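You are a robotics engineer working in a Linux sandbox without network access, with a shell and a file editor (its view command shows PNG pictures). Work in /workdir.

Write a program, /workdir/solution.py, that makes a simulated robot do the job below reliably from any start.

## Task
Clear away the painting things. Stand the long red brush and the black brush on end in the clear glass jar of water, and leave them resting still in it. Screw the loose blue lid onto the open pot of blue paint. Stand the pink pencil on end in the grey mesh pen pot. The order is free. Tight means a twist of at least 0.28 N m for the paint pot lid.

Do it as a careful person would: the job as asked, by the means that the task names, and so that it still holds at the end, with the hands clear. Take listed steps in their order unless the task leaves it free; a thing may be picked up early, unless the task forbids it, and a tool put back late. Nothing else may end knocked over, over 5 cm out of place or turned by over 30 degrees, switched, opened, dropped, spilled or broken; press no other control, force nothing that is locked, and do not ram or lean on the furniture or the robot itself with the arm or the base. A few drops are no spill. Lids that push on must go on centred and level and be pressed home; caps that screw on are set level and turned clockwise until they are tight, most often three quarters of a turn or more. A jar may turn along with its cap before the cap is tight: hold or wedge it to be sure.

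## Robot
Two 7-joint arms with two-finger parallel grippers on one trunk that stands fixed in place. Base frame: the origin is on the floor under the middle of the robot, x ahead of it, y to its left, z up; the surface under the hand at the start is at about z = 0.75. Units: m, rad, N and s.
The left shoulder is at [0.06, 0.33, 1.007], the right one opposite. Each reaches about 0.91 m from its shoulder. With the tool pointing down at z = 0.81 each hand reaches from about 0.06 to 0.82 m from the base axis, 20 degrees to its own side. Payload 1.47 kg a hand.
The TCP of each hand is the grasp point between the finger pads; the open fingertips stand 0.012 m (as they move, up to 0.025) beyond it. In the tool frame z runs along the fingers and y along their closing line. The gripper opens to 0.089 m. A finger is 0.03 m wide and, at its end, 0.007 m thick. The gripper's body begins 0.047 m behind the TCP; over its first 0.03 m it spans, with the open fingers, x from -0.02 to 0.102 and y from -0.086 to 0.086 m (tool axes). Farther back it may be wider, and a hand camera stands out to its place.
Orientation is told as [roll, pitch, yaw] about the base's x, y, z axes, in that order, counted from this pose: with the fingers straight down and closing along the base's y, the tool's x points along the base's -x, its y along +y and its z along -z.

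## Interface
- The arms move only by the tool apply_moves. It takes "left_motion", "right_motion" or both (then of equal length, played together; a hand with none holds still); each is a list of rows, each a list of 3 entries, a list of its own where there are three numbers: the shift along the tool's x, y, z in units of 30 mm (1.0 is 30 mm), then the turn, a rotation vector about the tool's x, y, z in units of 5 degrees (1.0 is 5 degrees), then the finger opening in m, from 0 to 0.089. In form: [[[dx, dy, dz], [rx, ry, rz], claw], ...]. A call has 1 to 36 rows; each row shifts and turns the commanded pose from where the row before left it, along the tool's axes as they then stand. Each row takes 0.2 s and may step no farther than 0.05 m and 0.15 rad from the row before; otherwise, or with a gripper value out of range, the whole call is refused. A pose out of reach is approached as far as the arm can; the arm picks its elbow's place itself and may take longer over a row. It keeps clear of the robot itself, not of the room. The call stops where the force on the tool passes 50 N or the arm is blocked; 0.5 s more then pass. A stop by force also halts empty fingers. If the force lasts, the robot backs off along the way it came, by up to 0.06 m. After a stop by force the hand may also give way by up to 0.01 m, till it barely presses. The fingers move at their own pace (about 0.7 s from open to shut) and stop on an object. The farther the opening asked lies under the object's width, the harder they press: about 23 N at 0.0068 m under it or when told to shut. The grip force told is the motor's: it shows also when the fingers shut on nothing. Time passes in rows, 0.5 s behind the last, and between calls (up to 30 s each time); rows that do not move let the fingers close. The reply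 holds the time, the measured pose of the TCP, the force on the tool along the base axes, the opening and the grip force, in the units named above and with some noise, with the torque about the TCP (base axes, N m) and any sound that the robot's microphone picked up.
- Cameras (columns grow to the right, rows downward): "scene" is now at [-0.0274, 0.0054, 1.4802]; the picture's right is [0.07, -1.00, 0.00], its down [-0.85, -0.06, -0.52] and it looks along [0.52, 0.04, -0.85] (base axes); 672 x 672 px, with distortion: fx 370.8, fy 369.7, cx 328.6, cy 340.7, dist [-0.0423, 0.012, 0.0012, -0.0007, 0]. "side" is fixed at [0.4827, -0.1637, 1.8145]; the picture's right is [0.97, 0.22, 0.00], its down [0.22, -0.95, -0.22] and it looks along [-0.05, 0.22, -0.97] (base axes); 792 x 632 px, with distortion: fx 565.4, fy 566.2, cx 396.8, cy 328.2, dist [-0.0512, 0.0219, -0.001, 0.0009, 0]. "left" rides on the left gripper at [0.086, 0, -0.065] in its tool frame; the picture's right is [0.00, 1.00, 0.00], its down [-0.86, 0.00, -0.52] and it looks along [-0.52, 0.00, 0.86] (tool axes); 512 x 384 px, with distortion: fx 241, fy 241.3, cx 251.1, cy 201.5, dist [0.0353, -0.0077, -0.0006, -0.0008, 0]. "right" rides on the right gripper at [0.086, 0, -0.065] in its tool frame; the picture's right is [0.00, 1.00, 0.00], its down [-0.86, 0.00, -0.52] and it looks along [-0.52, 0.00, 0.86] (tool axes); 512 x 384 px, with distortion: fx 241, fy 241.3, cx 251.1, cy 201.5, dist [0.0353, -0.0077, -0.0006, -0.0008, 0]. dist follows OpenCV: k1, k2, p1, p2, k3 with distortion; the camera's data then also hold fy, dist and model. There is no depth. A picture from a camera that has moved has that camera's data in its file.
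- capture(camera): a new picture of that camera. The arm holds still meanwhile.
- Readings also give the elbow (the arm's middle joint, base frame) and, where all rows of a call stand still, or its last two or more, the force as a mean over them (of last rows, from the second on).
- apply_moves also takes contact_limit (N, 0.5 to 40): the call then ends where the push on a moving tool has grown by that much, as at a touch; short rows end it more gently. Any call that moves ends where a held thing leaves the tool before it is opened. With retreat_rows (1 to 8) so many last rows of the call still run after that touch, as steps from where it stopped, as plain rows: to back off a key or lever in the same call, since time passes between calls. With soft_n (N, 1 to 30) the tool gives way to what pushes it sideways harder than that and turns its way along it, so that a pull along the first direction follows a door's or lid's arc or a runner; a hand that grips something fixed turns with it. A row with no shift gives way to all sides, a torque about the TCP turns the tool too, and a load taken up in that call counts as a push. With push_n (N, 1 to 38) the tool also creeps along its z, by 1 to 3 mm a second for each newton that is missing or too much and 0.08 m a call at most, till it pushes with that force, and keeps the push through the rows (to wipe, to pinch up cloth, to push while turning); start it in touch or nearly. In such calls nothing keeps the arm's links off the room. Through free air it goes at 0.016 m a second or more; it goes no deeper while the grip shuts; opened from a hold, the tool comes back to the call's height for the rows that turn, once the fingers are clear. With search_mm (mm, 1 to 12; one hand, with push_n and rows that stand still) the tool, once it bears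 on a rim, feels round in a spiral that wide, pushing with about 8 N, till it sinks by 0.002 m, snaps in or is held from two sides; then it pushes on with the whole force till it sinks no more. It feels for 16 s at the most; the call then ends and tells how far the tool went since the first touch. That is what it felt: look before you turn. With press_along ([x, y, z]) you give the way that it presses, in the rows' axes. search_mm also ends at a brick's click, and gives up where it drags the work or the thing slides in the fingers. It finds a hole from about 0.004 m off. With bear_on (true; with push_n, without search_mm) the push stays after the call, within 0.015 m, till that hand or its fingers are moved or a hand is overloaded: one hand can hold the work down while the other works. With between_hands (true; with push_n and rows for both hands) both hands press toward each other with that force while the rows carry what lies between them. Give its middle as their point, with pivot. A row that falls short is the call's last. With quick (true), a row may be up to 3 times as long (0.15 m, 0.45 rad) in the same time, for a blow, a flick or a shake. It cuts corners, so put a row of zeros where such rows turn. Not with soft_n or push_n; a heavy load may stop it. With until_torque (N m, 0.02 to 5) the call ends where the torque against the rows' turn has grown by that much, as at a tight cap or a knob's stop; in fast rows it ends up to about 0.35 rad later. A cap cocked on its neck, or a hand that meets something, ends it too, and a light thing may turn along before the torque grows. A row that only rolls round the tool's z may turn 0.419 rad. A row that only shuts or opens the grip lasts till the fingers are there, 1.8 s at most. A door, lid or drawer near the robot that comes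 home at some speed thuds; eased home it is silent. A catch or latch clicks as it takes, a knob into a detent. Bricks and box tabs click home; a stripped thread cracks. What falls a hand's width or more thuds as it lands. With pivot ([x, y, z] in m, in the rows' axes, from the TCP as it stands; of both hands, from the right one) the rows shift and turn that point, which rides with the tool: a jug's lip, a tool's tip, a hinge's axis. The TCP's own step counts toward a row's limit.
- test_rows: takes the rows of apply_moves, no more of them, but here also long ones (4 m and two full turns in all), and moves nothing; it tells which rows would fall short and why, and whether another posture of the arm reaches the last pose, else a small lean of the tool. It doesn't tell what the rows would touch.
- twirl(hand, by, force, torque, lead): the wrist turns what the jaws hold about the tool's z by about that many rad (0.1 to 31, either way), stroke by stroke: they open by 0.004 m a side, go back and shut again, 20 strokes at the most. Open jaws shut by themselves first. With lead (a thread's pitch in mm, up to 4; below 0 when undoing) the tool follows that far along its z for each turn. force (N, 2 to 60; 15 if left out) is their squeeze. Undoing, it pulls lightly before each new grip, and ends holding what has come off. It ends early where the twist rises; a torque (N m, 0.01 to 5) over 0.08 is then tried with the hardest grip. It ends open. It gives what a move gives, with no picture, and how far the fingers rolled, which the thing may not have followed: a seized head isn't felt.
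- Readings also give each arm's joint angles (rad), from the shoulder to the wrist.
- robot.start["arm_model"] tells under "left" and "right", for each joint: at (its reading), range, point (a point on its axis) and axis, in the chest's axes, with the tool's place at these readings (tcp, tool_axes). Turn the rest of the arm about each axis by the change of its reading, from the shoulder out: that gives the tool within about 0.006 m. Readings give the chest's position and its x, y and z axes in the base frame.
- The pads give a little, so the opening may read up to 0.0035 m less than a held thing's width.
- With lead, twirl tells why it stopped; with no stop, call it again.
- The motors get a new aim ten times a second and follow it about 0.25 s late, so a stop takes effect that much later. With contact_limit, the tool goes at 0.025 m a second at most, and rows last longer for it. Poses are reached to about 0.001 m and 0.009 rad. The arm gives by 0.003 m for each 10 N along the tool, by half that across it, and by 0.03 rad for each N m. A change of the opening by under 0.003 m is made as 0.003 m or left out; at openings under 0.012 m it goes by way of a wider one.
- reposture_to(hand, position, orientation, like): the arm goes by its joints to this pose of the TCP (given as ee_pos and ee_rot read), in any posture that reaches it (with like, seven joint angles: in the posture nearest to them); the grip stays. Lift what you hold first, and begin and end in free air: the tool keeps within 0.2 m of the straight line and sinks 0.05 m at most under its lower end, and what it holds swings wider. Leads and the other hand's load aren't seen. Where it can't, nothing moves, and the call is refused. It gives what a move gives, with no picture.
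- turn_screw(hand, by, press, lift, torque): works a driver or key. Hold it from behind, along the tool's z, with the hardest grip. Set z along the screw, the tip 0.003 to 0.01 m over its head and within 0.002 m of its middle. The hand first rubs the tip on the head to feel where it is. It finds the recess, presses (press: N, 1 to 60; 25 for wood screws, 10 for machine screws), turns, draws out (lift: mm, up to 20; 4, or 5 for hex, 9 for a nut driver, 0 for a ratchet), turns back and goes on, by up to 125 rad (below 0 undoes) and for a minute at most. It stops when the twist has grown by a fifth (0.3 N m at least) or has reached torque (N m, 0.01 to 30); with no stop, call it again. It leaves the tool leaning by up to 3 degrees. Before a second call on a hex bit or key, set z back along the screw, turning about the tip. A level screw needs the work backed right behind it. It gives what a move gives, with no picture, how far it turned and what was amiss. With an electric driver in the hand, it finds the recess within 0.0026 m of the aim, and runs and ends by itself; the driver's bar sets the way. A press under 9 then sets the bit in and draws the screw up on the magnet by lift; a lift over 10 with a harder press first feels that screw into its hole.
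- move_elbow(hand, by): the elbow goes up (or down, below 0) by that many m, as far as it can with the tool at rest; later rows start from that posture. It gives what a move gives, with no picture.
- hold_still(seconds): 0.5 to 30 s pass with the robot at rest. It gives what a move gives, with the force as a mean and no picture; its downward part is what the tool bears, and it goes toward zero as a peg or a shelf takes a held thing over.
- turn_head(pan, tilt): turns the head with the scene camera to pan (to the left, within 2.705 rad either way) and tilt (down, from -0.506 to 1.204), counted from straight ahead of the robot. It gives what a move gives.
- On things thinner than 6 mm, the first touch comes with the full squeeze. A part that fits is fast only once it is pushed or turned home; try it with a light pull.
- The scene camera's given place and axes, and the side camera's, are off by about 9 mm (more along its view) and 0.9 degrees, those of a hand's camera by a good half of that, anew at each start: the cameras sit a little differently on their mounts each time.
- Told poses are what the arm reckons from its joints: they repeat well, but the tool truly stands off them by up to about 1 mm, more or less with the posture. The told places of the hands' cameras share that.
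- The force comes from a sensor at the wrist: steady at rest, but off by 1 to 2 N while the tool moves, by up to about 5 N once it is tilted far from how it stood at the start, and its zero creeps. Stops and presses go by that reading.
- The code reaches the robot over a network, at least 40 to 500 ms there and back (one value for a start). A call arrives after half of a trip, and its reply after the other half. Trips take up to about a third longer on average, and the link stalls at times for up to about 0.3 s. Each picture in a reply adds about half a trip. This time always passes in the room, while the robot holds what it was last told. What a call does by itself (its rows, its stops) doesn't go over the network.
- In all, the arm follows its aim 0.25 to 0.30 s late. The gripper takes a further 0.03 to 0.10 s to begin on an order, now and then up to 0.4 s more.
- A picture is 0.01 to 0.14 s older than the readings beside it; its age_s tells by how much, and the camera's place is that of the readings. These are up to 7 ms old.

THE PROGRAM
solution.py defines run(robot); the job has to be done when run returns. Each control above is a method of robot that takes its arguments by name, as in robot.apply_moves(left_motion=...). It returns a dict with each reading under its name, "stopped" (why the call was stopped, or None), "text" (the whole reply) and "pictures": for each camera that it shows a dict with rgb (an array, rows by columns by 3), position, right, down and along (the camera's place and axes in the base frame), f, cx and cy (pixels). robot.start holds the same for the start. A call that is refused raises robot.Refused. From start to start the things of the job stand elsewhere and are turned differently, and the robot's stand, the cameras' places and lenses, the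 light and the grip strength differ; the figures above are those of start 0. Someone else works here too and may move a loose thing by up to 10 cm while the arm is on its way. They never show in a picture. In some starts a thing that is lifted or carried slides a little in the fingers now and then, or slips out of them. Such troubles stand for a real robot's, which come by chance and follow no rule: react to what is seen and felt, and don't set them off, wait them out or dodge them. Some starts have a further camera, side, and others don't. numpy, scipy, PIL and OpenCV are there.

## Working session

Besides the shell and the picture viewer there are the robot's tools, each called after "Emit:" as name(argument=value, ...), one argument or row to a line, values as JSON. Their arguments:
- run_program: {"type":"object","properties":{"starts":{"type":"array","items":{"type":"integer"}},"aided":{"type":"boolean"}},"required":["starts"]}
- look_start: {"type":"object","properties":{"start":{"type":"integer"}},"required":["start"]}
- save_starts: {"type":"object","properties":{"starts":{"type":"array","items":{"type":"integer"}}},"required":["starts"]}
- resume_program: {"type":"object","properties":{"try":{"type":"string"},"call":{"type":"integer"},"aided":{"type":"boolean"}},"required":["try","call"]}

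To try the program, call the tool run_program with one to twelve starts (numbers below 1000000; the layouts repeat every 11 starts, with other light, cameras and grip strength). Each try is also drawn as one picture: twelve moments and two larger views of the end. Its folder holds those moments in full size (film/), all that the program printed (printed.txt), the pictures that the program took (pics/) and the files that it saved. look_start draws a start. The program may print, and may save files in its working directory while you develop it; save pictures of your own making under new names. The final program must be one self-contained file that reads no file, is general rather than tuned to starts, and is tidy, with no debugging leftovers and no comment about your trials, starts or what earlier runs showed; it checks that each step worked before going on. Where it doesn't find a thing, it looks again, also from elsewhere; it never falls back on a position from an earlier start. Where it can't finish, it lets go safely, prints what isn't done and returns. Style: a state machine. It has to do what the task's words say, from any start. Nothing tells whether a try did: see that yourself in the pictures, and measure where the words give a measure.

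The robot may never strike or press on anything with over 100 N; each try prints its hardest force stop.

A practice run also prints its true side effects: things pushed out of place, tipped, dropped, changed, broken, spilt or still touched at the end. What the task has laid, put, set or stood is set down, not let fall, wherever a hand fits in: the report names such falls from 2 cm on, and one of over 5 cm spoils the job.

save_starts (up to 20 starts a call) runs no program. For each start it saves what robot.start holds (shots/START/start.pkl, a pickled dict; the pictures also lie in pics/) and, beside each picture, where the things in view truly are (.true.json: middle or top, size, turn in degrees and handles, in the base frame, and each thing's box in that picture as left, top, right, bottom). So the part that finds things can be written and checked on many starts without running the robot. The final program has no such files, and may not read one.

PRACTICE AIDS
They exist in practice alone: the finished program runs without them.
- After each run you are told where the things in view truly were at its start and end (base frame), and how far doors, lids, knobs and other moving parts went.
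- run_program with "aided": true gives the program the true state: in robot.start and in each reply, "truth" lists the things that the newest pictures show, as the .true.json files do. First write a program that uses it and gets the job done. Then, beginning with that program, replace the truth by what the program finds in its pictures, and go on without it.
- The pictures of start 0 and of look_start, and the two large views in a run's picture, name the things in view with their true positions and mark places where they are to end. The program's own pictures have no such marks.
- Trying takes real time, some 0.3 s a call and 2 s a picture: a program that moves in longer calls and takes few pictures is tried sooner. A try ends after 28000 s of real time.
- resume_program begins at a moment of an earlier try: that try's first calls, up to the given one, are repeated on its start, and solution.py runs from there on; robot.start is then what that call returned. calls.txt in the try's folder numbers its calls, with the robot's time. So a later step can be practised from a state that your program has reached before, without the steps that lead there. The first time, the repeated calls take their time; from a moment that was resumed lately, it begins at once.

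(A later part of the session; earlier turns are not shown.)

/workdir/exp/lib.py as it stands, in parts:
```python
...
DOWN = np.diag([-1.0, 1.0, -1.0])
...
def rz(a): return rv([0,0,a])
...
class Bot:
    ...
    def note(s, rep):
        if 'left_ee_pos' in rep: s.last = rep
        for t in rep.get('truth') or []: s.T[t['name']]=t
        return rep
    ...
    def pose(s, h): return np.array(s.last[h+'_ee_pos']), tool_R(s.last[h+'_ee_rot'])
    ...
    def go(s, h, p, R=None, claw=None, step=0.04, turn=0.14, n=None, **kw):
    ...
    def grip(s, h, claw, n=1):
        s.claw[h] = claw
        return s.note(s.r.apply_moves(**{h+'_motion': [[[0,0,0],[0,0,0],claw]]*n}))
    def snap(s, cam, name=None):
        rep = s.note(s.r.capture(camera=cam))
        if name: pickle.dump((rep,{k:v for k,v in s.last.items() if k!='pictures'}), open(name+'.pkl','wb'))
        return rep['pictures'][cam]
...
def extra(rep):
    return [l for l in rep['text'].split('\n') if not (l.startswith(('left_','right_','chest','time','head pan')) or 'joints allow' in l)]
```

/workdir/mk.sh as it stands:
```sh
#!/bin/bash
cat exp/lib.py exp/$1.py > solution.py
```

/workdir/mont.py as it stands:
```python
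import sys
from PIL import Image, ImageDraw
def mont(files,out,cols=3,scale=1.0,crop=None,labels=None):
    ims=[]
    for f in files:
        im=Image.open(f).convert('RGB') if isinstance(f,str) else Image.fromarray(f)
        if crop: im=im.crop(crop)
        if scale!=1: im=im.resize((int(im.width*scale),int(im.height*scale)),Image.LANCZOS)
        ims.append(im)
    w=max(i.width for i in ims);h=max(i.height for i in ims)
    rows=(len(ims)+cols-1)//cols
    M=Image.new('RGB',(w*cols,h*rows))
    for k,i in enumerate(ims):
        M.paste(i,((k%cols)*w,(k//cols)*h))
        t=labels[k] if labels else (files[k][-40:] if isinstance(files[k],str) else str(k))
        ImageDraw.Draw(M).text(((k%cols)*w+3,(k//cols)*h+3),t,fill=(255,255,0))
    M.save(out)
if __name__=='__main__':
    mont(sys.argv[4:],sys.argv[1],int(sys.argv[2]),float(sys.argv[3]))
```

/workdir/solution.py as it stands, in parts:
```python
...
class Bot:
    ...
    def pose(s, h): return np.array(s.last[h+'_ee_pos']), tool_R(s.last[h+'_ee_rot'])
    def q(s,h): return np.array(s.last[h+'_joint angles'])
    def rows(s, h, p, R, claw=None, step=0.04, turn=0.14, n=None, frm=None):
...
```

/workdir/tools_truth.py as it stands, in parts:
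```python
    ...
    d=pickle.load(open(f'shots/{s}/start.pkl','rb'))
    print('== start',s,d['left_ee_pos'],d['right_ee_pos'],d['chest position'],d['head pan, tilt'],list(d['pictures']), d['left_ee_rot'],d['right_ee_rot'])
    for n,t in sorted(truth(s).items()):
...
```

Emit:
run_program(
  starts=[0],
  aided=true,
)

```text
start 0: the program ran to its end; ended at 39 s after 40 calls; force stops 0; side effects: paint blue/cap is still touched; picture: runs/004_start0/film.png
truly, at the start (base frame, m): art brush middle [0.508, 0.383, 0.755], turned 42.0 degrees; rinsing jar middle [0.44, 0.105, 0.794], turned 127.0 degrees; paste brush middle [0.569, -0.177, 0.754], turned 178.0 degrees; paint pot middle [0.689, 0.089, 0.775], turned 27.0 degrees; coloured pencil middle [0.718, -0.114, 0.753], turned -123.0 degrees; pen pot middle [0.574, -0.26, 0.799], turned -142.0 degrees; paint pot lid middle [0.5, 0.2, 0.756], turned -90.0 degrees
truly, at the end (base frame, m): art brush middle [0.508, 0.383, 0.755], turned 42.0 degrees; rinsing jar middle [0.44, 0.105, 0.794], turned 127.0 degrees; paste brush middle [0.569, -0.177, 0.754], turned 178.0 degrees; paint pot middle [0.693, 0.085, 0.775], turned -25.0 degrees; coloured pencil middle [0.718, -0.114, 0.753], turned -123.0 degrees; pen pot middle [0.574, -0.26, 0.799], turned -142.0 degrees; paint pot lid middle [0.693, 0.085, 0.798], turned -30.0 degrees; paper slide middle [0.756, 0.163, 0.761], its own corners [[0.7, 0.208, 0.758], [0.685, 0.173, 0.758], [0.794, 0.132, 0.75], [0.805, 0.157, 0.75]], 75% lying open; black binder clip jaw middle [0.816, 0.1, 0.758], turned to -0.0 degrees (shut 0.0, open 38.0); black binder clip upper wire middle [0.822, 0.093, 0.766], turned to -0.0 degrees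 (shut 0.0, open 160.0); binder clip middle [0.817, 0.098, 0.758], turned -50.0 degrees; paper swim ring middle [0.793, -0.002, 0.75], its own corners [[0.782, 0.009, 0.75], [0.782, -0.013, 0.75], [0.804, -0.013, 0.75], [0.804, 0.009, 0.75]], 100% lying open; paper air bed middle [0.796, 0.002, 0.75], its own corners [[0.78, 0.006, 0.75], [0.786, -0.012, 0.75], [0.816, -0.001, 0.75], [0.81, 0.016, 0.75]], 100% lying open; paper parasol middle [0.862, -0.026, 0.774], turned -75.0 degrees; coloured pencil middle [0.952, 0.144, 0.753], turned 4.0 degrees; coloured pencil middle [0.956, 0.128, 0.753], turned 3.0 degrees
truly, parts that move: black binder clip jaw turns from 0 (shut) to 38 (open) degrees: -0 at the start, -0 to -0 on the way, -0 at the end; black binder clip upper wire turns from 0 (shut) to 160 (open) degrees: -0 at the start, -0 to -0 on the way, -0 at the end; black binder clip lower wire turns from 0 (shut) to 160 (open) degrees: -0 at the start, -0 to -0 on the way, -0 at the end
, 0.799], 'size': [0.048, 0.047, 0.012], 'yaw': 145.0, 'tilt': 0, 'foot_top_z': [0.793, 0.805]}
turn t 31.3 [0.6928, 0.0863, 0.8057] [-0.005, 0.017, 2.096] F [0.4, 0.1, 13.9] T [-0.12, 0.13, 0.02] o 0.0468 21.6 q [0.253, 0.902, 0.18, 1.182, -0.154, 1.054, -0.606] []
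14.0 [0.694, 0.085, 0.775] {'name': 'paint pot lid', 'centre': [0.694, 0.085, 0.799], 'size': [0.048, 0.047, 0.012], 'yaw': 120.0, 'tilt': 1, 'foot_top_z': [0.793, 0.805]}
turn t 32.5 [0.6926, 0.0863, 0.8056] [-0.014, 0.016, 1.662] F [0.6, -0.6, 14.6] T [-0.14, 0.2, 0.03] o 0.0468 21.8 q [0.204, 0.909, 0.26, 1.187, -0.225, 1.056, -1.005] []
13.0 [0.694, 0.085, 0.775] {'name': 'paint pot lid', 'centre': [0.694, 0.085, 0.799], 'size': [0.048, 0.047, 0.012], 'yaw': 95.0, 'tilt': 1, 'foot_top_z': [0.793, 0.805]}
turn t 33.6 [0.6926, 0.0861, 0.8055] [-0.017, 0.007, 1.227] F [0.6, -0.6, 14.8] T [-0.02, 0.24, 0.03] o 0.0468 22.3 q [0.159, 0.922, 0.337, 1.18, -0.298, 1.068, -1.407] []
13.0 [0.694, 0.085, 0.775] {'name': 'paint pot lid', 'centre': [0.693, 0.085, 0.799], 'size': [0.048, 0.047, 0.012], 'yaw': 70.0, 'tilt': 1, 'foot_top_z': [0.792, 0.805]}
turn t 34.9 [0.6927, 0.0862, 0.805] [-0.017, -0.003, 0.785] F [0.8, -1.2, 13.6] T [-0.06, 0.13, 0.02] o 0.0468 22.0 q [0.115, 0.939, 0.414, 1.175, -0.372, 1.082, -1.813] []
12.0 [0.694, 0.085, 0.775] {'name': 'paint pot lid', 'centre': [0.693, 0.085, 0.799], 'size': [0.048, 0.047, 0.012], 'yaw': 45.0, 'tilt': 1, 'foot_top_z': [0.792, 0.805]}
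turn t 36.0 [0.6932, 0.0861, 0.8046] [-0.012, -0.007, 0.347] F [0.9, -1.2, 14.9] T [0.12, 0.14, 0.03] o 0.0468 22.3 q [0.075, 0.962, 0.487, 1.161, -0.44, 1.105, -2.222] []
12.0 [0.694, 0.085, 0.775] {'name': 'paint pot lid', 'centre': [0.694, 0.085, 0.798], 'size': [0.048, 0.047, 0.012], 'yaw': 20.0, 'tilt': 1, 'foot_top_z': [0.792, 0.805]}
turn t 37.2 [0.6917, 0.0851, 0.8042] [-0.004, -0.016, -0.082] F [-3.4, -0.9, 16.3] T [0.1, 0.02, 0.09] o 0.0468 21.8 q [0.04, 0.976, 0.555, 1.168, -0.51, 1.115, -2.615] []
-1.0 [0.692, 0.084, 0.775] {'name': 'paint pot lid', 'centre': [0.692, 0.084, 0.798], 'size': [0.048, 0.047, 0.012], 'yaw': -5.0, 'tilt': 0, 'foot_top_z': [0.792, 0.804]}
turn t 38.4 [0.6928, 0.0858, 0.8042] [-0.002, -0.019, -0.52] F [0.9, -1.2, 13.8] T [-0.03, -0.09, 0.09] o 0.0468 21.6 q [0.0, 0.998, 0.627, 1.162, -0.571, 1.131, -3.032] []
-25.0 [0.693, 0.085, 0.775] {'name': 'paint pot lid', 'centre': [0.693, 0.085, 0.798], 'size': [0.048, 0.047, 0.012], 'yaw': -30.0, 'tilt': 0, 'foot_top_z': [0.792, 0.804]}
```

```bash
cd /workdir; cut -c1-260 runs/004_start0/printed.txt | head -20; python3 - <<'E'
import pickle
from mont import mont
mont([pickle.load(open(f'runs/004_start0/a{k}.pkl','rb'))[0]['pictures']['left']['rgb'] for k in [0,1,2,3,4,5,6]],'v/a.png',4,0.95)
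E
```

```text
down t 10.7 [0.5008, 0.2001, 0.7733] [-0.002, 0.001, -1.569] F [0.2, -0.3, 0.1] T [0.03, 0.0, 0.01] o 0.0641 0.1 q [0.688, 0.332, -0.391, 2.278, 0.23, 0.571, 1.691] []
grip t 12.5 [0.5005, 0.1998, 0.7728] [-0.004, 0.001, -1.571] F [-0.2, -0.1, 0.3] T [0.02, -0.04, 0.01] o 0.0473 22.4 q [0.688, 0.332, -0.391, 2.278, 0.232, 0.571, 1.691] []
up t 14.0 [0.5, 0.1999, 0.88] [0.002, 0.0, -1.571] F [0.1, 0.1, -0.2] T [-0.01, 0.0, 0.0] o 0.0473 22.1 q [0.733, 0.084, -0.452, 2.218, 0.049, 0.846, 1.822] []
over t 17.2 [0.6891, 0.088, 0.8345] [0.002, -0.001, -1.571] F [-0.4, -0.2, 0.1] T [0.03, -0.07, 0.0] o 0.0468 21.8 q [0.562, 0.88, -0.321, 1.161, 0.272, 1.14, 1.806] []
STOP stopped in row 32 (left hand): the force on the tool changed by as much as was asked; the commanded pose now lies on the row's line, as far along as the tool got
touch t 24.4 [0.6888, 0.0884, 0.807] [0.002, 0.0, -1.571] F [-0.1, 0.5, 0.8] T [-0.05, -0.03, 0.0] o 0.0468 21.6 q [0.56, 0.911, -0.314, 1.183, 0.279, 1.086, 1.803] ["stopped in row 32 (left hand): the force on the tool changed by as much as was asked; the com
{'name': 'paint pot', 'centre': [0.69, 0.088, 0.775], 'size': [0.052, 0.052, 0.05], 'yaw': 27.0, 'tilt': 0, 'foot_top_z': [0.75, 0.8]} {'name': 'paint pot lid', 'centre': [0.69, 0.088, 0.801], 'size': [0.048, 0.047, 0.012], 'yaw': -90.0, 'tilt': 0, 'foot_top_z
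turn t 25.5 [0.69, 0.0872, 0.8068] [-0.002, 0.004, -2.009] F [-5.1, 1.0, 12.0] T [0.11, 0.22, 0.04] o 0.0468 22.1 q [0.513, 0.911, -0.236, 1.168, 0.206, 1.086, 1.403] []
22.0 [0.691, 0.087, 0.775] {'name': 'paint pot lid', 'centre': [0.691, 0.087, 0.8], 'size': [0.048, 0.047, 0.012], 'yaw': -115.0, 'tilt': 0, 'foot_top_z': [0.794, 0.806]}
turn t 26.7 [0.6902, 0.0871, 0.8065] [0.0, 0.005, -2.449] F [-5.3, 0.2, 13.6] T [0.2, 0.3, 0.05] o 0.0468 22.0 q [0.464, 0.901, -0.154, 1.176, 0.131, 1.072, 0.998] []
21.0 [0.691, 0.087, 0.775] {'name': 'paint pot lid', 'centre': [0.691, 0.087, 0.8], 'size': [0.048, 0.047, 0.012], 'yaw': -140.0, 'tilt': 0, 'foot_top_z': [0.794, 0.806]}
turn t 27.8 [0.6913, 0.0874, 0.806] [0.002, 0.009, -2.878] F [-3.6, 0.3, 14.1] T [0.22, 0.07, 0.05] o 0.0468 22.2 q [0.414, 0.895, -0.072, 1.18, 0.059, 1.061, 0.602] []
20.0 [0.693, 0.087, 0.775] {'name': 'paint pot lid', 'centre': [0.693, 0.087, 0.8], 'size': [0.048, 0.047, 0.012], 'yaw': -165.0, 'tilt': 0, 'foot_top_z': [0.794, 0.806]}
turn t 29.0 [0.6914, 0.0876, 0.8058] [0.004, 0.01, 2.971] F [-5.4, 2.6, 15.5] T [0.1, 0.08, 0.03] o 0.0468 21.9 q [0.36, 0.894, 0.012, 1.183, -0.01, 1.056, 0.201] []
20.0 [0.693, 0.087, 0.775] {'name': 'paint pot lid', 'centre': [0.693, 0.087, 0.799], 'size': [0.048, 0.047, 0.012], 'yaw': 170.0, 'tilt': 0, 'foot_top_z': [0.793, 0.805]}
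turn t 30.2 [0.693, 0.0863, 0.8059] [0.002, 0.013, 2.527] F [-1.1, -0.7, 14.1] T [-0.08, 0.1, 0.03] o 0.0468 22.2 q [0.305, 0.901, 0.098, 1.175, -0.082, 1.056, -0.208] []
14.0 [0.694, 0.085, 0.775] {'name': 'paint pot lid', 'centre': [0.694, 0.085, 0.799], 'size': [0.048, 0.047, 0.012], 'yaw': 145.0, 'tilt': 0, 'foot_top_z': [0.793, 0.805]}
turn t 31.3 [0.6928, 0.0863, 0.8057] [-0.005, 0.017, 2.096] F [0.4, 0.1, 13.9] T [-0.12, 0.13, 0.02] o 0.0468 21.6 q [0.253, 0.902, 0.18, 1.182, -0.154, 1.054, -0.606] []
14.0 [0.694, 0.085, 0.775] {'name': 'paint pot lid', 'centre': [0.694, 0.085, 0.799], 'size': [0.048, 0.047, 0.012], 'yaw': 120.0, 'tilt': 1, 'foot_top_z': [0.793, 0.805]}
turn t 32.5 [0.6926, 0.0863, 0.8056] [-0.014, 0.016, 1.662] F [0.6, -0.6, 14.6] T [-0.14, 0.2, 0.03] o 0.0468 21.8 q [0.204, 0.909, 0.26, 1.187, -0.225, 1.056, -1.005] []
```

View /workdir/v/a.png

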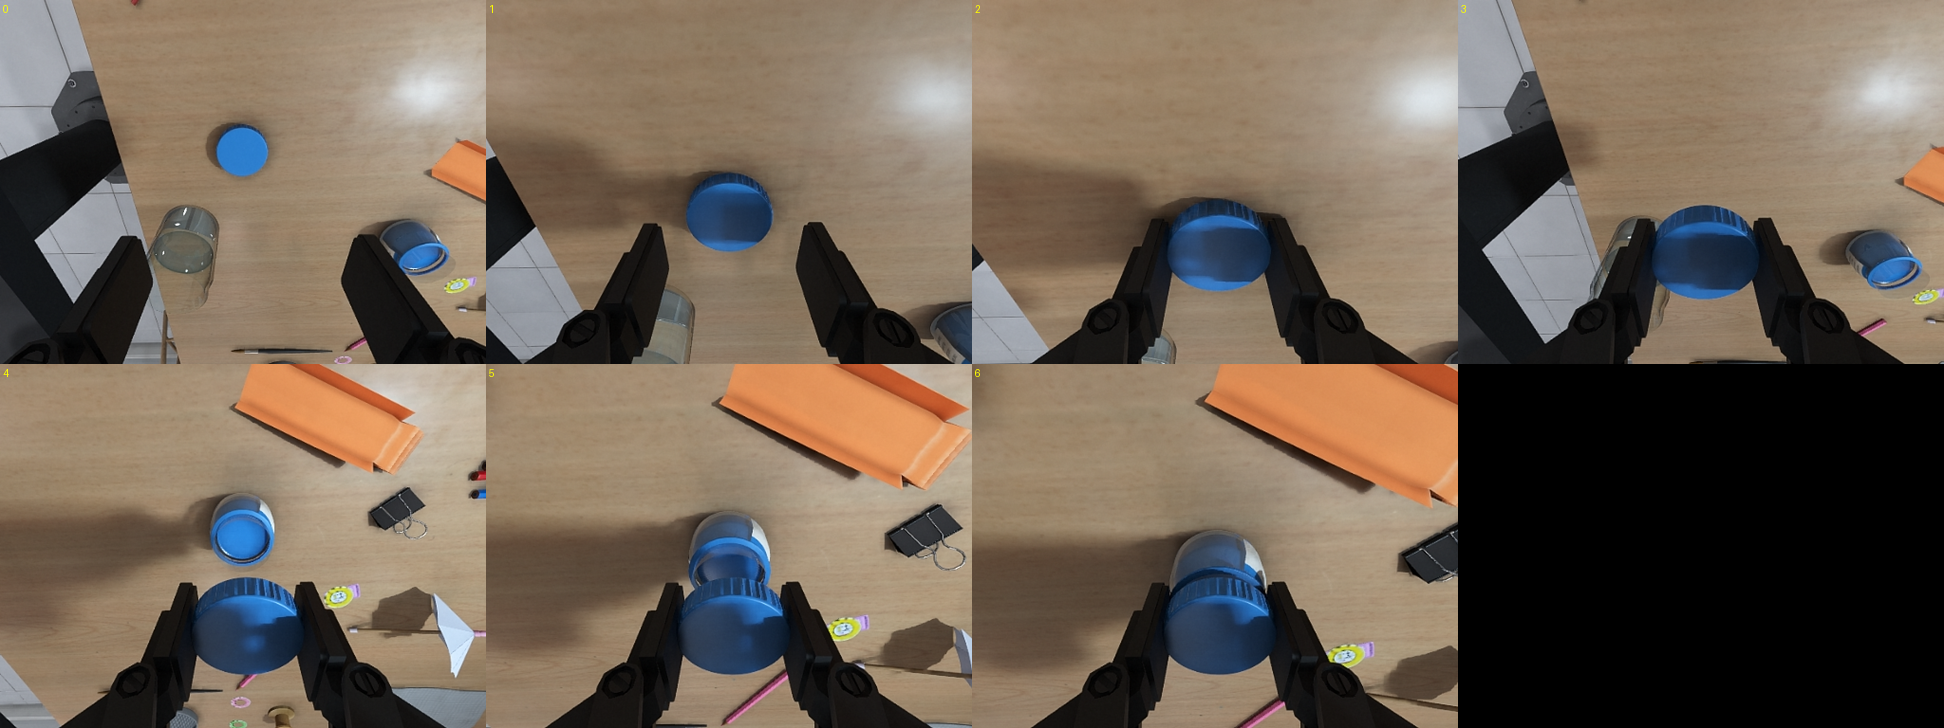

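```bash
cd /workdir; cat > exp/e3.py <<'E'
def run(robot):
    b=Bot(robot); h='left'
    lid=np.array(b.T['paint pot lid']['centre']); pot=np.array(b.T['paint pot']['centre'])
    def rel(tag):
        t=b.T['paint pot lid']; p,R=b.pose(h); print(tag,b.last['time'],'rel',R.T@(np.array(t['centre'])-p),'tilt',t['tilt'],'o',b.last[h+'_opening'],b.last[h+'_grasp_force'],extra(b.last))
    R=rz(math.radians(270))@DOWN
    b.go(h,[lid[0],lid[1],1.0],rz(math.radians(135))@DOWN)
    b.go(h,[lid[0],lid[1],0.9],R); b.snap(h)
    lid=np.array(b.T['paint pot lid']['centre'])
    b.go(h,[lid[0],lid[1],0.80],claw=0.064)
    b.go(h,[lid[0],lid[1],0.7735],step=0.01); rel('down')
    b.grip(h,0.040); rel('grip')
    for i in range(2):
        b.note(robot.hold_still(seconds=1)); rel('wait')
    b.go(h,[lid[0],lid[1],0.88]); rel('up')
    for i in range(3):
        b.note(robot.hold_still(seconds=1)); rel('wait')
    for i in range(4):
        b.go(h,[lid[0]+0.1*(1-i%2),lid[1],0.88]); rel('carry')
    b.snap(h); rel('snap')
E
./mk.sh e3
```

```text
(no output)
```

Emit:
run_program(
  starts=[0,1,2],
  aided=true,
)

```text
start 0: the program ran to its end; ended at 27 s after 17 calls; force stops 0; side effects: paint blue/cap is still touched; picture: runs/005_start0/film.png
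truly, at the start (base frame, m): art brush middle [0.508, 0.383, 0.755], turned 42.0 degrees; rinsing jar middle [0.44, 0.105, 0.794], turned 127.0 degrees; paste brush middle [0.569, -0.177, 0.754], turned 178.0 degrees; paint pot middle [0.689, 0.089, 0.775], turned 27.0 degrees; coloured pencil middle [0.718, -0.114, 0.753], turned -123.0 degrees; pen pot middle [0.574, -0.26, 0.799], turned -142.0 degrees; paint pot lid middle [0.5, 0.2, 0.756], turned -90.0 degrees
truly, at the end (base frame, m): art brush middle [0.508, 0.383, 0.755], turned 42.0 degrees; rinsing jar middle [0.44, 0.105, 0.794], turned 127.0 degrees; paste brush middle [0.569, -0.177, 0.754], turned 178.0 degrees; paint pot middle [0.689, 0.089, 0.775], turned 27.0 degrees; coloured pencil middle [0.718, -0.114, 0.753], turned -123.0 degrees; pen pot middle [0.574, -0.26, 0.799], turned -142.0 degrees; paint pot lid middle [0.501, 0.199, 0.862], turned -90.0 degrees; paper slide middle [0.756, 0.163, 0.761], its own corners [[0.7, 0.208, 0.758], [0.685, 0.173, 0.758], [0.794, 0.132, 0.75], [0.805, 0.157, 0.75]], 75% lying open; black binder clip jaw middle [0.816, 0.1, 0.758], turned to -0.0 degrees (shut 0.0, open 38.0); black binder clip upper wire middle [0.822, 0.093, 0.766], turned to -0.0 degrees (shut 0.0, open 160.0); binder clip middle [0.817, 0.098, 0.758], turned -50.0 degrees; paper swim ring middle [0.793, -0.002, 0.75], its own corners [[0.782, 0.009, 0.75], [0.782, -0.013, 0.75], [0.804, -0.013, 0.75], [0.804, 0.009, 0.75]], 100% lying open; paper air bed middle [0.796, 0.002, 0.75], its own corners [[0.78, 0.006, 0.75], [0.786, -0.012, 0.75], [0.816, -0.001, 0.75], [0.81, 0.016, 0.75]], 100% lying open; paper pool middle [0.869, 0.385, 0.767], turned -80.0 degrees; paper parasol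 middle [0.862, -0.026, 0.774], turned -75.0 degrees
truly, parts that move: black binder clip jaw turns from 0 (shut) to 38 (open) degrees: -0 at the start, -0 to -0 on the way, -0 at the end; black binder clip upper wire turns from 0 (shut) to 160 (open) degrees: -0 at the start, -0 to -0 on the way, -0 at the end
down 10.6 rel [ 0.0003 -0.0007  0.0169] tilt 0 o 0.0641 0.1 []
grip 12.4 rel [0.0004 0.0013 0.0172] tilt 0 o 0.0473 22.4 []
wait 14.1 rel [0.0004 0.0013 0.0172] tilt 0 o 0.0473 22.1 []
wait 15.7 rel [0.0004 0.0013 0.0172] tilt 0 o 0.0473 22.5 []
up 16.9 rel [0.0001 0.0012 0.0173] tilt 0 o 0.0473 22.1 []
wait 18.6 rel [0.0002 0.0009 0.0173] tilt 0 o 0.0473 22.4 []
wait 20.2 rel [0.0002 0.0009 0.0173] tilt 0 o 0.0473 22.3 []
wait 21.8 rel [0.0002 0.0009 0.0173] tilt 0 o 0.0473 22.5 []
carry 23.0 rel [-0.      0.0004  0.0173] tilt 0 o 0.0473 22.5 []
carry 24.4 rel [0.0004 0.001  0.0175] tilt 0 o 0.0473 22.4 []
carry 25.6 rel [0.0007 0.0006 0.0171] tilt 0 o 0.0473 23.4 []
carry 27.0 rel [0.0002 0.0003 0.0169] tilt 0 o 0.0473 22.9 []
snap 27.0 rel [0.0002 0.0003 0.0169] tilt 0 o 0.0473 22.9 []

start 1: the program ran to its end; ended at 30 s after 17 calls; force stops 0; side effects: paint blue/cap is still touched; picture: runs/005_start1/film.png
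truly, at the start (base frame, m): art brush middle [0.589, 0.292, 0.755], turned -98.0 degrees; rinsing jar middle [0.496, -0.029, 0.794], turned -99.0 degrees; paste brush middle [0.503, -0.431, 0.754], turned -5.0 degrees; paint pot middle [0.642, 0.085, 0.775], turned 152.0 degrees; coloured pencil middle [0.697, -0.035, 0.753], turned -33.0 degrees; pen pot middle [0.566, -0.221, 0.799], turned -149.0 degrees; paint pot lid middle [0.5, 0.15, 0.756], turned -90.0 degrees; paper swim ring middle [0.685, -0.265, 0.75], its own corners [[0.674, -0.254, 0.75], [0.674, -0.276, 0.75], [0.696, -0.276, 0.75], [0.696, -0.254, 0.75]], 100% lying open; paper swim ring middle [0.68, -0.335, 0.75], its own corners [[0.669, -0.324, 0.75], [0.669, -0.346, 0.75], [0.691, -0.346, 0.75], [0.691, -0.324, 0.75]], 100% lying open
truly, at the end (base frame, m): art brush middle [0.589, 0.292, 0.755], turned -98.0 degrees; rinsing jar middle [0.496, -0.029, 0.794], turned -99.0 degrees; paste brush middle [0.503, -0.431, 0.754], turned -5.0 degrees; paint pot middle [0.642, 0.085, 0.775], turned 152.0 degrees; coloured pencil middle [0.697, -0.035, 0.753], turned -33.0 degrees; pen pot middle [0.566, -0.221, 0.799], turned -149.0 degrees; paint pot lid middle [0.5, 0.15, 0.862], turned -90.0 degrees; paper slide middle [0.756, 0.113, 0.761], its own corners [[0.7, 0.158, 0.758], [0.685, 0.123, 0.758], [0.794, 0.082, 0.75], [0.805, 0.107, 0.75]], 75% lying open; black binder clip jaw middle [0.816, 0.05, 0.758], turned to -0.0 degrees (shut 0.0, open 38.0); black binder clip upper wire middle [0.822, 0.043, 0.766], turned to -0.0 degrees (shut 0.0, open 160.0); binder clip middle [0.817, 0.048, 0.758], turned -50.0 degrees; black binder clip lower wire middle [0.825, 0.039, 0.751], turned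 to -0.0 degrees (shut 0.0, open 160.0); paper swim ring middle [0.793, -0.052, 0.75], its own corners [[0.782, -0.041, 0.75], [0.782, -0.063, 0.75], [0.804, -0.063, 0.75], [0.804, -0.041, 0.75]], 100% lying open; paper air bed middle [0.796, -0.048, 0.75], its own corners [[0.78, -0.043, 0.75], [0.786, -0.062, 0.75], [0.816, -0.051, 0.75], [0.81, -0.033, 0.75]], 100% lying open; paper swim ring middle [0.685, -0.265, 0.75], its own corners [[0.674, -0.254, 0.75], [0.674, -0.276, 0.75], [0.696, -0.276, 0.75], [0.696, -0.254, 0.75]], 100% lying open; paper pool middle [0.868, 0.335, 0.767], turned -80.0 degrees
truly, parts that move: black binder clip jaw turns from 0 (shut) to 38 (open) degrees: -0 at the start, -0 to -0 on the way, -0 at the end; black binder clip upper wire turns from 0 (shut) to 160 (open) degrees: -0 at the start, -0 to -0 on the way, -0 at the end; black binder clip lower wire turns from 0 (shut) to 160 (open) degrees: -0 at the start, -0 to -0 on the way, -0 at the end
down 11.5 rel [0.0005 0.     0.0176] tilt 0 o 0.064 0.1 []
grip 13.3 rel [0.0005 0.0001 0.0178] tilt 0 o 0.0473 19.0 []
wait 15.0 rel [0.0006 0.0001 0.0178] tilt 0 o 0.0473 19.0 []
wait 16.8 rel [0.0006 0.0001 0.0178] tilt 0 o 0.0473 18.6 []
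up 18.2 rel [ 0.0003 -0.0004  0.0177] tilt 0 o 0.0473 19.4 []
wait 20.0 rel [0.0004 0.0002 0.0176] tilt 0 o 0.0473 19.3 []
wait 21.8 rel [0.0004 0.0002 0.0176] tilt 0 o 0.0473 19.1 []
wait 23.5 rel [0.0004 0.0002 0.0176] tilt 0 o 0.0473 18.9 []
carry 24.9 rel [ 0.0006 -0.0003  0.0177] tilt 0 o 0.0473 18.7 []
carry 26.5 rel [ 0.001  -0.0001  0.0179] tilt 0 o 0.0473 18.8 []
carry 28.0 rel [0.0002 0.0001 0.0183] tilt 0 o 0.0473 18.9 []
carry 29.5 rel [ 0.0003 -0.0004  0.018 ] tilt 0 o 0.0473 18.1 []
snap 29.5 rel [ 0.0003 -0.0004  0.018 ] tilt 0 o 0.0473 18.1 []

start 2: the program ran to its end; ended at 32 s after 17 calls; force stops 0; side effects: paint blue/cap is still touched; picture: runs/005_start2/film.png
truly, at the start (base frame, m): art brush middle [0.624, 0.241, 0.755], turned 137.0 degrees; rinsing jar middle [0.669, -0.089, 0.794], turned 104.0 degrees; paste brush middle [0.63, -0.512, 0.754], turned -43.0 degrees; paint pot middle [0.555, -0.061, 0.775], turned 73.0 degrees; coloured pencil middle [0.746, -0.196, 0.753], turned -27.0 degrees; pen pot middle [0.604, -0.33, 0.799], turned -2.0 degrees; paint pot lid middle [0.55, 0.1, 0.756], turned -90.0 degrees; paper swim ring middle [0.73, -0.385, 0.75], its own corners [[0.719, -0.374, 0.75], [0.719, -0.396, 0.75], [0.741, -0.396, 0.75], [0.741, -0.375, 0.75]], 100% lying open; paper swim ring middle [0.735, -0.315, 0.75], its own corners [[0.724, -0.304, 0.75], [0.724, -0.326, 0.75], [0.746, -0.326, 0.75], [0.746, -0.304, 0.75]], 100% lying open
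truly, at the end (base frame, m): art brush middle [0.624, 0.241, 0.755], turned 137.0 degrees; rinsing jar middle [0.669, -0.089, 0.794], turned 104.0 degrees; paste brush middle [0.63, -0.512, 0.754], turned -43.0 degrees; paint pot middle [0.555, -0.061, 0.775], turned 73.0 degrees; coloured pencil middle [0.746, -0.196, 0.753], turned -27.0 degrees; pen pot middle [0.604, -0.33, 0.799], turned -2.0 degrees; paint pot lid middle [0.551, 0.099, 0.862], turned -90.0 degrees; paper slide middle [0.806, 0.063, 0.761], its own corners [[0.75, 0.108, 0.758], [0.735, 0.073, 0.758], [0.844, 0.032, 0.75], [0.855, 0.057, 0.75]], 75% lying open; black binder clip jaw middle [0.866, 0.0, 0.758], turned to -0.0 degrees (shut 0.0, open 38.0); black binder clip upper wire middle [0.872, -0.007, 0.766], turned to -0.0 degrees (shut 0.0, open 160.0); binder clip middle [0.867, -0.002, 0.758], turned -50.0 degrees; black binder clip lower wire middle [0.875, -0.011, 0.751], turned to -0.0 degrees (shut 0.0, open 160.0); paper swim ring middle [0.843, -0.102, 0.75], its own corners [[0.832, -0.091, 0.75], [0.832, -0.113, 0.75], [0.854, -0.113, 0.75], [0.854, -0.091, 0.75]], 100% lying open; paper air bed middle [0.846, -0.098, 0.75], its own corners [[0.83, -0.094, 0.75], [0.836, -0.112, 0.75], [0.866, -0.101, 0.75], [0.86, -0.084, 0.75]], 100% lying open; paper swim ring middle [0.73, -0.385, 0.75], its own corners [[0.719, -0.374, 0.75], [0.719, -0.396, 0.75], [0.741, -0.396, 0.75], [0.741, -0.375, 0.75]], 100% lying open; paper swim ring middle [0.735, -0.315, 0.75], its own corners [[0.724, -0.304, 0.75], [0.724, -0.326, 0.75], [0.746, -0.326, 0.75], [0.746, -0.304, 0.75]], 100% lying open
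truly, parts that move: black binder clip jaw turns from 0 (shut) to 38 (open) degrees: -0 at the start, -0 to -0 on the way, -0 at the end; black binder clip upper wire turns from 0 (shut) to 160 (open) degrees: -0 at the start, -0 to -0 on the way, -0 at the end; black binder clip lower wire turns from 0 (shut) to 160 (open) degrees: -0 at the start, -0 to -0 on the way, -0 at the end
down 11.8 rel [-0.0001  0.0003  0.0159] tilt 0 o 0.064 0.0 []
grip 13.7 rel [0.     0.0001 0.0175] tilt 0 o 0.0472 21.6 []
wait 15.4 rel [0.     0.0001 0.0175] tilt 0 o 0.0472 21.9 []
wait 17.2 rel [0.     0.0001 0.0175] tilt 0 o 0.0472 21.5 []
up 18.8 rel [ 0.0001 -0.0003  0.0174] tilt 0 o 0.0472 21.5 []
wait 20.5 rel [0.     0.0005 0.017 ] tilt 0 o 0.0472 22.0 []
wait 22.3 rel [0.     0.0005 0.018 ] tilt 0 o 0.0472 21.8 []
wait 24.0 rel [0.0001 0.0005 0.018 ] tilt 0 o 0.0472 22.0 []
carry 25.4 rel [ 0.0002 -0.0003  0.0179] tilt 0 o 0.0472 21.8 []
carry 27.6 rel [0.     0.0005 0.0172] tilt 0 o 0.0472 21.4 []
carry 29.8 rel [-0.0001  0.0002  0.0177] tilt 0 o 0.0472 21.5 []
carry 32.0 rel [-0.0001  0.0004  0.0178] tilt 0 o 0.0472 21.7 []
snap 32.0 rel [-0.0001  0.0004  0.0178] tilt 0 o 0.0472 21.7 []
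```

```bash
mkdir -p /workdir/src; cd /workdir
cat > src/10_geometry.py <<'E'
"""Clears away the painting things: the lid is screwed onto the paint pot, the pencil
is stood in the pen pot and both brushes are stood, bristles down, in the jar."""
import itertools
import math
from collections import namedtuple

import cv2
import numpy as np
from scipy.optimize import least_squares
from scipy.spatial import cKDTree
from scipy.spatial.transform import Rotation

# ---------------------------------------------------------------------------- geometry

HANDS = ("left", "right")
OTHER = {"left": "right", "right": "left"}
UP = np.array([0.0, 0.0, 1.0])
TOOL_DOWN = np.diag([-1.0, 1.0, -1.0])
TABLE = 0.75
WIDE_OPEN = 0.089
rad = math.radians


def unit(v):
    v = np.asarray(v, float)
    return v / np.linalg.norm(v, axis=-1, keepdims=True)


def heading(angle):
    return np.array([math.cos(angle), math.sin(angle), 0.0])


def rotation(vector):
    return Rotation.from_rotvec(vector).as_matrix()


def rotation_vector(matrix):
    return Rotation.from_matrix(matrix).as_rotvec()


def tool_axes(z, x):
    """The orientation with the fingers along z and the camera towards x."""
    z = unit(z)
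    x = unit(x - np.dot(x, z) * z)
    return np.column_stack([x, np.cross(z, x), z])


def at_height(xy, height):
    return np.array([xy[0], xy[1], TABLE + height])


def segment_distance(points, a, b):
    along = np.clip((points - a) @ (b - a) / np.dot(b - a, b - a), 0.0, 1.0)
    return np.linalg.norm(points - a - along[..., None] * (b - a), axis=-1)


class Pose(namedtuple("Pose", "p R")):
    """A place and the axes there, as the columns of R."""

    def world(self, local):
        return self.p + np.asarray(local) @ self.R.T

    def local(self, world):
        return (np.asarray(world) - self.p) @ self.R

    def shifted(self, by):
        return Pose(self.p + by, self.R)

    def turned(self, vector, about):
        turn = rotation(vector)
        return Pose(about + turn @ (self.p - about), turn @ self.R)

    def towards(self, goal, share):
        turn = rotation_vector(self.R.T @ goal.R)
        return Pose(self.p + share * (goal.p - self.p), self.R @ rotation(share * turn))

    def gap(self, goal):
        return np.linalg.norm(goal.p - self.p), np.linalg.norm(rotation_vector(self.R.T @ goal.R))


def subdivide(poses, step, turn):
    """The poses with others put in between, no farther apart than step and turn."""
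    path = [poses[0]]
    for a, b in zip(poses, poses[1:]):
        distance, angle = a.gap(b)
        count = max(1, math.ceil(distance / step), math.ceil(angle / turn))
        path += [a.towards(b, (i + 1) / count) for i in range(count)]
    return path


# --------------------------------------------------------------------- the robot's shape

FINGER_HALF_WIDTH = 0.016
CAMERA_PLACE = np.array([0.086, 0.0, -0.065])
CAMERA_AXES = np.column_stack([[0, 1, 0], unit([-0.857, 0, -0.515]), unit([-0.515, 0, 0.857])])


def fingertip(opening):
    """How far the fingertips stand beyond the TCP; the fingers swing on links."""
    return math.sqrt(0.055 ** 2 - (opening / 2 - 0.009) ** 2) - 0.0304


def balls(xs, ys, zs, radius):
    return [(x, y, z, radius) for x in xs for y in ys for z in zs]


def ball_chain(a, b, radius, count):
    return [(*point, radius) for point in np.linspace(a, b, count)]


def hand_balls(opening):
    """The hand as balls (x, y, z, radius) in the tool frame."""
    tip, half = fingertip(opening), opening / 2
    across = np.linspace(-0.0125, 0.0125, 4)
    shape = []
    for side in (-1, 1):
        knuckle = (0.0, side * (0.047 + 0.35 * opening), -0.038 - 0.34 * opening)
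        shape += balls(across, [side * (half + 0.0035)], [tip - 0.0035, tip - 0.009], 0.0035)
        shape += balls([-0.0095, 0, 0.0095], [side * (half + 0.0065)],
                       tip - np.array([0.017, 0.026, 0.035]), 0.0065)
        shape += balls([-0.006, 0.006], [side * (half + 0.008)], [tip - 0.047, tip - 0.06], 0.009)
        shape += ball_chain((0, side * (half + 0.012), tip - 0.046), knuckle, 0.008, 5)
        shape += ball_chain(knuckle, (0, side * 0.04, -0.085), 0.009, 4)
        shape += balls([-0.011, 0.011], side * np.array([0.009, 0.026, 0.043]), [-0.056], 0.01)
    for z, radius, reach in ((-0.07, 0.023, 0.029), (-0.09, 0.028, 0.023), (-0.115, 0.033, 0.016)):
        shape += balls([0], [-reach, 0, reach], [z], radius)
    shape += balls([0], [0], np.linspace(-0.145, -0.27, 6), 0.042)
    shape += [(0, 0.045, -0.165, 0.014)]
    shape += balls([-0.05], [-0.01, 0.01], [-0.087, -0.1, -0.113], 0.009)
    shape += ball_chain((0.035, 0, -0.12), (0.08, 0, -0.088), 0.008, 5)
    shape += [(0.093, 0, -0.077, 0.021)]
    return np.array(shape)


def place_balls(shape, p, R):
    """Balls of the tool frame in the base frame, for one pose or for many."""
    centres = np.asarray(p)[..., None, :] + shape[:, :3] @ np.swapaxes(R, -1, -2)
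    radii = np.broadcast_to(shape[:, 3:], centres.shape[:-1] + (1,))
    return np.concatenate([centres, radii], axis=-1)


class Kinematics:
    """One arm's joints. All methods work on many postures (rows of seven angles) at once."""

    def __init__(self, model, chest):
        self.zero = np.array(model["at"])
        self.low, self.high = np.array(model["range"]).T
        self.points = chest.world(model["point"])
        self.axes = unit(np.array(model["axis"]) @ chest.R.T)
        self.tool = Pose(chest.world(model["tcp"]), chest.R @ np.array(model["tool_axes"]).T)
        self.shoulder = self.points[0]

    def forward(self, postures):
        """Each joint's point and axis, and the tool's place and axes."""
        count = len(postures)
        turn, shift = np.tile(np.eye(3), (count, 1, 1)), np.zeros((count, 3))
        points, axes = np.empty((count, 7, 3)), np.empty((count, 7, 3))
        for j, (point, axis) in enumerate(zip(self.points, self.axes)):
            points[:, j], axes[:, j] = turn @ point + shift, turn @ axis
            angle = (postures[:, j] - self.zero[j])[:, None, None]
            cross = np.cross(np.eye(3), axis)
            turn = turn @ (np.eye(3) + np.sin(angle) * cross + (1 - np.cos(angle)) * (cross @ cross))
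            shift = points[:, j] - turn @ point
        return points, axes, turn @ self.tool.p + shift, turn @ self.tool.R

    def solve(self, p, R, postures, rounds):
        """Postures near the given ones that reach the poses, and which of them do."""
        for _ in range(rounds + 1):
            solved = postures
            points, axes, tcp, tool = self.forward(postures)
            error = np.hstack([p - tcp, 0.3 * rotation_vector(R @ np.swapaxes(tool, 1, 2))])
            slopes = np.concatenate([np.cross(axes, tcp[:, None] - points), 0.3 * axes], axis=2)
            normal = np.swapaxes(slopes, 1, 2) @ slopes + 2e-4 * np.eye(6)
            step = (slopes @ np.linalg.solve(normal, error[..., None]))[..., 0]
            step /= np.maximum(1.0, np.abs(step).max(axis=1, keepdims=True) / 0.6)
            postures = np.clip(postures + step, self.low, self.high)
        return solved, np.linalg.norm(error, axis=1) < 0.002

    def limit_margin(self, postures):
        return np.minimum(postures - self.low, self.high - postures).min(axis=-1)

    @staticmethod
    def link_balls(points, axes):
        """The upper arm, the forearm and the wrist as balls."""
        shoulder, elbow, wrist = points[:, 1], points[:, 3], points[:, 5]
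        forearm = wrist + axes[:, 4] * np.sum((elbow - wrist) * axes[:, 4], axis=1, keepdims=True)
        parts = [(shoulder + (elbow - shoulder) * s, 0.085) for s in (0.35, 0.7, 1.0)]
        parts += [(forearm + (wrist - forearm) * s, 0.068) for s in np.linspace(0, 0.8, 5)]
        parts += [(wrist + axes[:, 5] * s, 0.052) for s in (-0.035, 0.035)]
        return np.stack([np.column_stack([c, np.full(len(c), r)]) for c, r in parts], axis=1)


E
cat > src/20_robot.py <<'E'
# ------------------------------------------------------------------------------- motion


class Setback(Exception):
    """A step did not go as planned; the state machine looks again and goes on from there."""


class Arm:
    """Commands one arm and keeps its commanded pose, its finger opening and its load."""

    def __init__(self, body, name):
        start = body.readings
        self.body, self.robot, self.name = body, body.robot, name
        chest = Pose(np.array(start["chest position"]), np.array(start["chest axes"]).T)
        self.kinematics = Kinematics(start["arm_model"][name], chest)
        self.side = np.sign(self.kinematics.shoulder[1])
        self.aim = self.pose
        self.claw = WIDE_OPEN
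        self.load = np.empty((0, 4))

    def read(self, key):
        return np.array(self.body.readings[f"{self.name}_{key}"])

    @property
    def pose(self):
        turn = Rotation.from_euler("xyz", self.read("ee_rot")).as_matrix()
        return Pose(self.read("ee_pos"), turn @ TOOL_DOWN)

    @property
    def posture(self):
        return self.read("joint angles")

    @property
    def opening(self):
        return float(self.read("opening"))

    def shape(self, opening=None):
        """The hand and what it holds, as balls in the tool frame."""
        return np.vstack([hand_balls(self.opening if opening is None else opening), self.load])

    def balls(self):
        """The whole arm as it stands, as balls in the base frame."""
        points, axes, _, _ = self.kinematics.forward(self.posture[None])
        return np.vstack([Kinematics.link_balls(points, axes)[0], place_balls(self.shape(), *self.pose)])

    def _rows(self, path):
        return [[(a.local(b.p) / 0.03).tolist(), (rotation_vector(a.R.T @ b.R) / rad(5)).tolist(), self.claw]
                for a, b in zip(path, path[1:])]

    def _play(self, rows, **options):
        return self.body.note(self.robot.apply_moves(**{f"{self.name}_motion": rows}, **options))

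    def reaches(self, *poses):
        rows = self._rows(subdivide([self.aim, *poses], 0.1, 0.4))
        return "fall short" not in self.robot.test_rows(**{f"{self.name}_motion": rows})["text"]

    def move(self, *poses, step=0.035, turn=0.13, **options):
        """Goes through the poses in straight lines. Returns why it stopped early, or None."""
        path = subdivide([self.aim, *poses], step, turn)
        for first in range(0, len(path) - 1, 36):
            part = path[first:first + 37]
            stopped = self._play(self._rows(part), **options)["stopped"]
            distance, angle = self.pose.gap(part[-1])
            on_course = distance < 0.004 and angle < 0.05
            self.aim = part[-1] if on_course and not stopped and "push_n" not in options else self.pose
            if stopped:
                return stopped
            if not on_course and "push_n" not in options:
                return "fell short"
        return None

    def go(self, *poses, **options):
        """Like move, for a way that has to be free."""
        stopped = self.move(*poses, **options)
        if stopped:
            raise Setback(f"the {self.name} arm was stopped: {stopped}")

    def set_fingers(self, opening):
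        self.claw = float(np.clip(opening, 0.0, WIDE_OPEN))
        self._play([[[0, 0, 0], [0, 0, 0], self.claw]] * 2)
        return self.opening

    def release(self, opening):
        self.load = np.empty((0, 4))
        self.set_fingers(opening)

    def swing(self, posture, pose=None):
        """Goes by its joints to the posture. Returns False if the robot refuses."""
        if pose is None:
            _, _, p, R = self.kinematics.forward(posture[None])
            pose = Pose(p[0], R[0])
        angles = Rotation.from_matrix(pose.R @ TOOL_DOWN).as_euler("xyz")
        try:
            reply = self.robot.reposture_to(hand=self.name, position=pose.p.tolist(),
                                            orientation=angles.tolist(), like=posture.tolist())
        except self.robot.Refused:
            return False
        self.body.note(reply)
        distance, angle = self.pose.gap(pose)
        self.aim = pose if distance < 0.003 and angle < 0.03 else self.pose
        if reply["stopped"]:
            raise Setback(f"the {self.name} arm was stopped: {reply['stopped']}")
        return True


class Body:
    """The robot: its two arms and its newest readings."""

    def __init__(self, robot):
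        self.robot, self.readings = robot, robot.start
        self.arms = {name: Arm(self, name) for name in HANDS}

    def note(self, reply):
        self.readings = reply
        return reply

    def other(self, arm):
        return self.arms[OTHER[arm.name]]

    def rest(self, seconds=0.5):
        self.note(self.robot.hold_still(seconds=seconds))


E
cat > exp/e4.py <<'E'
import pickle
np.set_printoptions(precision=4, suppress=True, linewidth=160)
def extra(rep):
    return [l for l in rep['text'].split('\n') if not (l.startswith(('left_','right_','chest','time','head pan')) or 'joints allow' in l)]
def ik(arm,poses):
    k=arm.kinematics; rng=np.random.default_rng(0); N=300
    Q=np.array([0.5,0.2,-0.2,1.8,0,1.0,0])+rng.normal(size=(N,7))*[0.6,0.4,0.6,0.4,1.0,0.6,1.8]
    Q=np.clip(Q,k.low+.1,k.high-.1); ok=np.ones(N,bool); cost=np.zeros(N); first=None
    for i,P in enumerate(poses):
        Q,o=k.solve(np.tile(P.p,(N,1)),np.tile(P.R,(N,1,1)),Q,30 if i==0 else 6); ok&=o&(k.limit_margin(Q)>0.15)
        pts,ax,_,_=k.forward(Q); B=k.link_balls(pts,ax); ok&=(B[...,2]-B[...,3]).min(1)>TABLE+0.02
        cost+=-pts[:,3,2]*3+0.3*np.abs(Q[:,2])+0.1*np.abs(Q[:,4])
        if first is None: first=Q
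    cost[~ok]=1e9; print('ik ok',ok.sum()); return first[np.argmin(cost)]
def run(robot):
    body=Body(robot); L,Rr=body.arms['left'],body.arms['right']
    T={t['name']:t for t in robot.start['truth']}
    def show(a,tag):
        r=body.readings; t={t['name']:t for t in r['truth']}
        s=[(t[n]['centre'],t[n]['yaw'],t[n]['tilt']) for n in ('paint pot','paint pot lid') if n in t]
        print(tag,r['time'],a.pose.p,'F',a.read('contact_force'),'T',a.read('ft_torque'),a.opening,a.read('grasp_force'),s,[e[:150] for e in extra(r)])
    def snap(c,n): pickle.dump(robot.capture(camera=c)['pictures'][c],open(n+'.pkl','wb'))
    lid=np.array(T['paint pot lid']['centre']); pot=np.array(T['paint pot']['centre'])
    R=tool_axes(-UP,heading(rad(90)))
    hov=Pose(at_height(lid,0.15),R); q=ik(L,[hov]); t0=body.readings['time']; print(L.swing(q,hov),q,L.posture,body.readings['time']-t0,extra(body.readings))
    L.set_fingers(0.064); L.go(Pose(at_height(lid,0.0235),R)); L.set_fingers(0.04)
    L.go(Pose(at_height(lid,0.1),R),Pose(at_height(pot,0.1),R),Pose(at_height(pot,0.08),R)); snap('left','a0'); show(L,'over')
    L.move(Pose(at_height(pot,0.06),R),step=0.002,contact_limit=4); show(L,'touch')
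    for i in range(12):
        s=L.move(L.aim.turned([0,0,-rad(25)],L.aim.p),turn=0.15,push_n=20,bear_on=True,until_torque=0.06); show(L,'turn')
        if s: break
    L.set_fingers(0.064); show(L,'open'); L.go(L.aim.shifted(UP*0.15)); snap('left','a1')
    pot=np.array({t['name']:t for t in body.readings['truth']}['paint pot']['centre'])
    u=heading(rad(70)); p=rad(26); t=rad(25)
    Rh=tool_axes(math.cos(p)*u-math.sin(p)*UP,UP)
    tipc=at_height(pot,0.003+0.016*math.cos(p))+u*(0.011-0.016*math.sin(p))
    hold=Pose(tipc-Rh[:,2]*fingertip(0.052),Rh); pre=hold.shifted(-u*0.06+UP*0.03); hov=pre.shifted(UP*0.12)
    Rl=tool_axes(-math.sin(t)*u-math.cos(t)*UP,u)
    axis=at_height(pot,0.044); grip=Pose(axis-Rl[:,2]*fingertip(0.047),Rl)
    g0=grip.turned([0,0,rad(15)],axis); g1=grip.turned([0,0,-rad(15)],axis); lh=g0.shifted(-g0.R[:,2]*0.1+u*0.04)
    q=ik(L,[lh,g0,g1]); print(L.swing(q,lh),q,L.posture)
    q=ik(Rr,[hov,pre,hold]); t0=body.readings['time']; print(Rr.swing(q,hov),q,Rr.posture,body.readings['time']-t0)
    Rr.set_fingers(0.07); print(Rr.move(pre)); snap('right','a2'); print(Rr.move(hold,step=0.01,contact_limit=6)); show(Rr,'at pot'); Rr.set_fingers(0.04); show(Rr,'held'); snap('right','a3')
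    A=place_balls(hand_balls(0.052),*hold)
    for g in (g0,g1):
        B=place_balls(hand_balls(0.06),*g); print('clear',(np.linalg.norm(A[:,None,:3]-B[None,:,:3],axis=2)-A[:,None,3]-B[None,:,3]).min())
    L.set_fingers(0.06); print(L.move(g0.shifted(-g0.R[:,2]*0.03),g0,step=0.01,contact_limit=6)); show(L,'at lid'); snap('left','a4'); snap('right','a5');snap('scene','a6')
    L.set_fingers(0.04); show(L,'gripped')
    for i in range(10):
        s=L.move(L.aim.turned([0,0,-rad(3)],axis)); show(L,'tight'); print('   holder',Rr.read('contact_force'),Rr.read('ft_torque'))
        if s or L.read('ft_torque')[2]>0.5: break
    L.set_fingers(0.06); show(L,'open'); L.move(L.aim.shifted(-L.aim.R[:,2]*0.08)); Rr.set_fingers(0.07); Rr.move(pre,hov); show(Rr,'end')
E
cat > build.sh <<'E'
#!/bin/bash
if [ -n "$1" ]; then cat src/[1-8]*.py exp/$1.py > solution.py; else cat src/*.py > solution.py; fi
python3 -m py_compile solution.py && wc -l solution.py
E
chmod +x build.sh; ./build.sh e4
```

```text
367 solution.py
```

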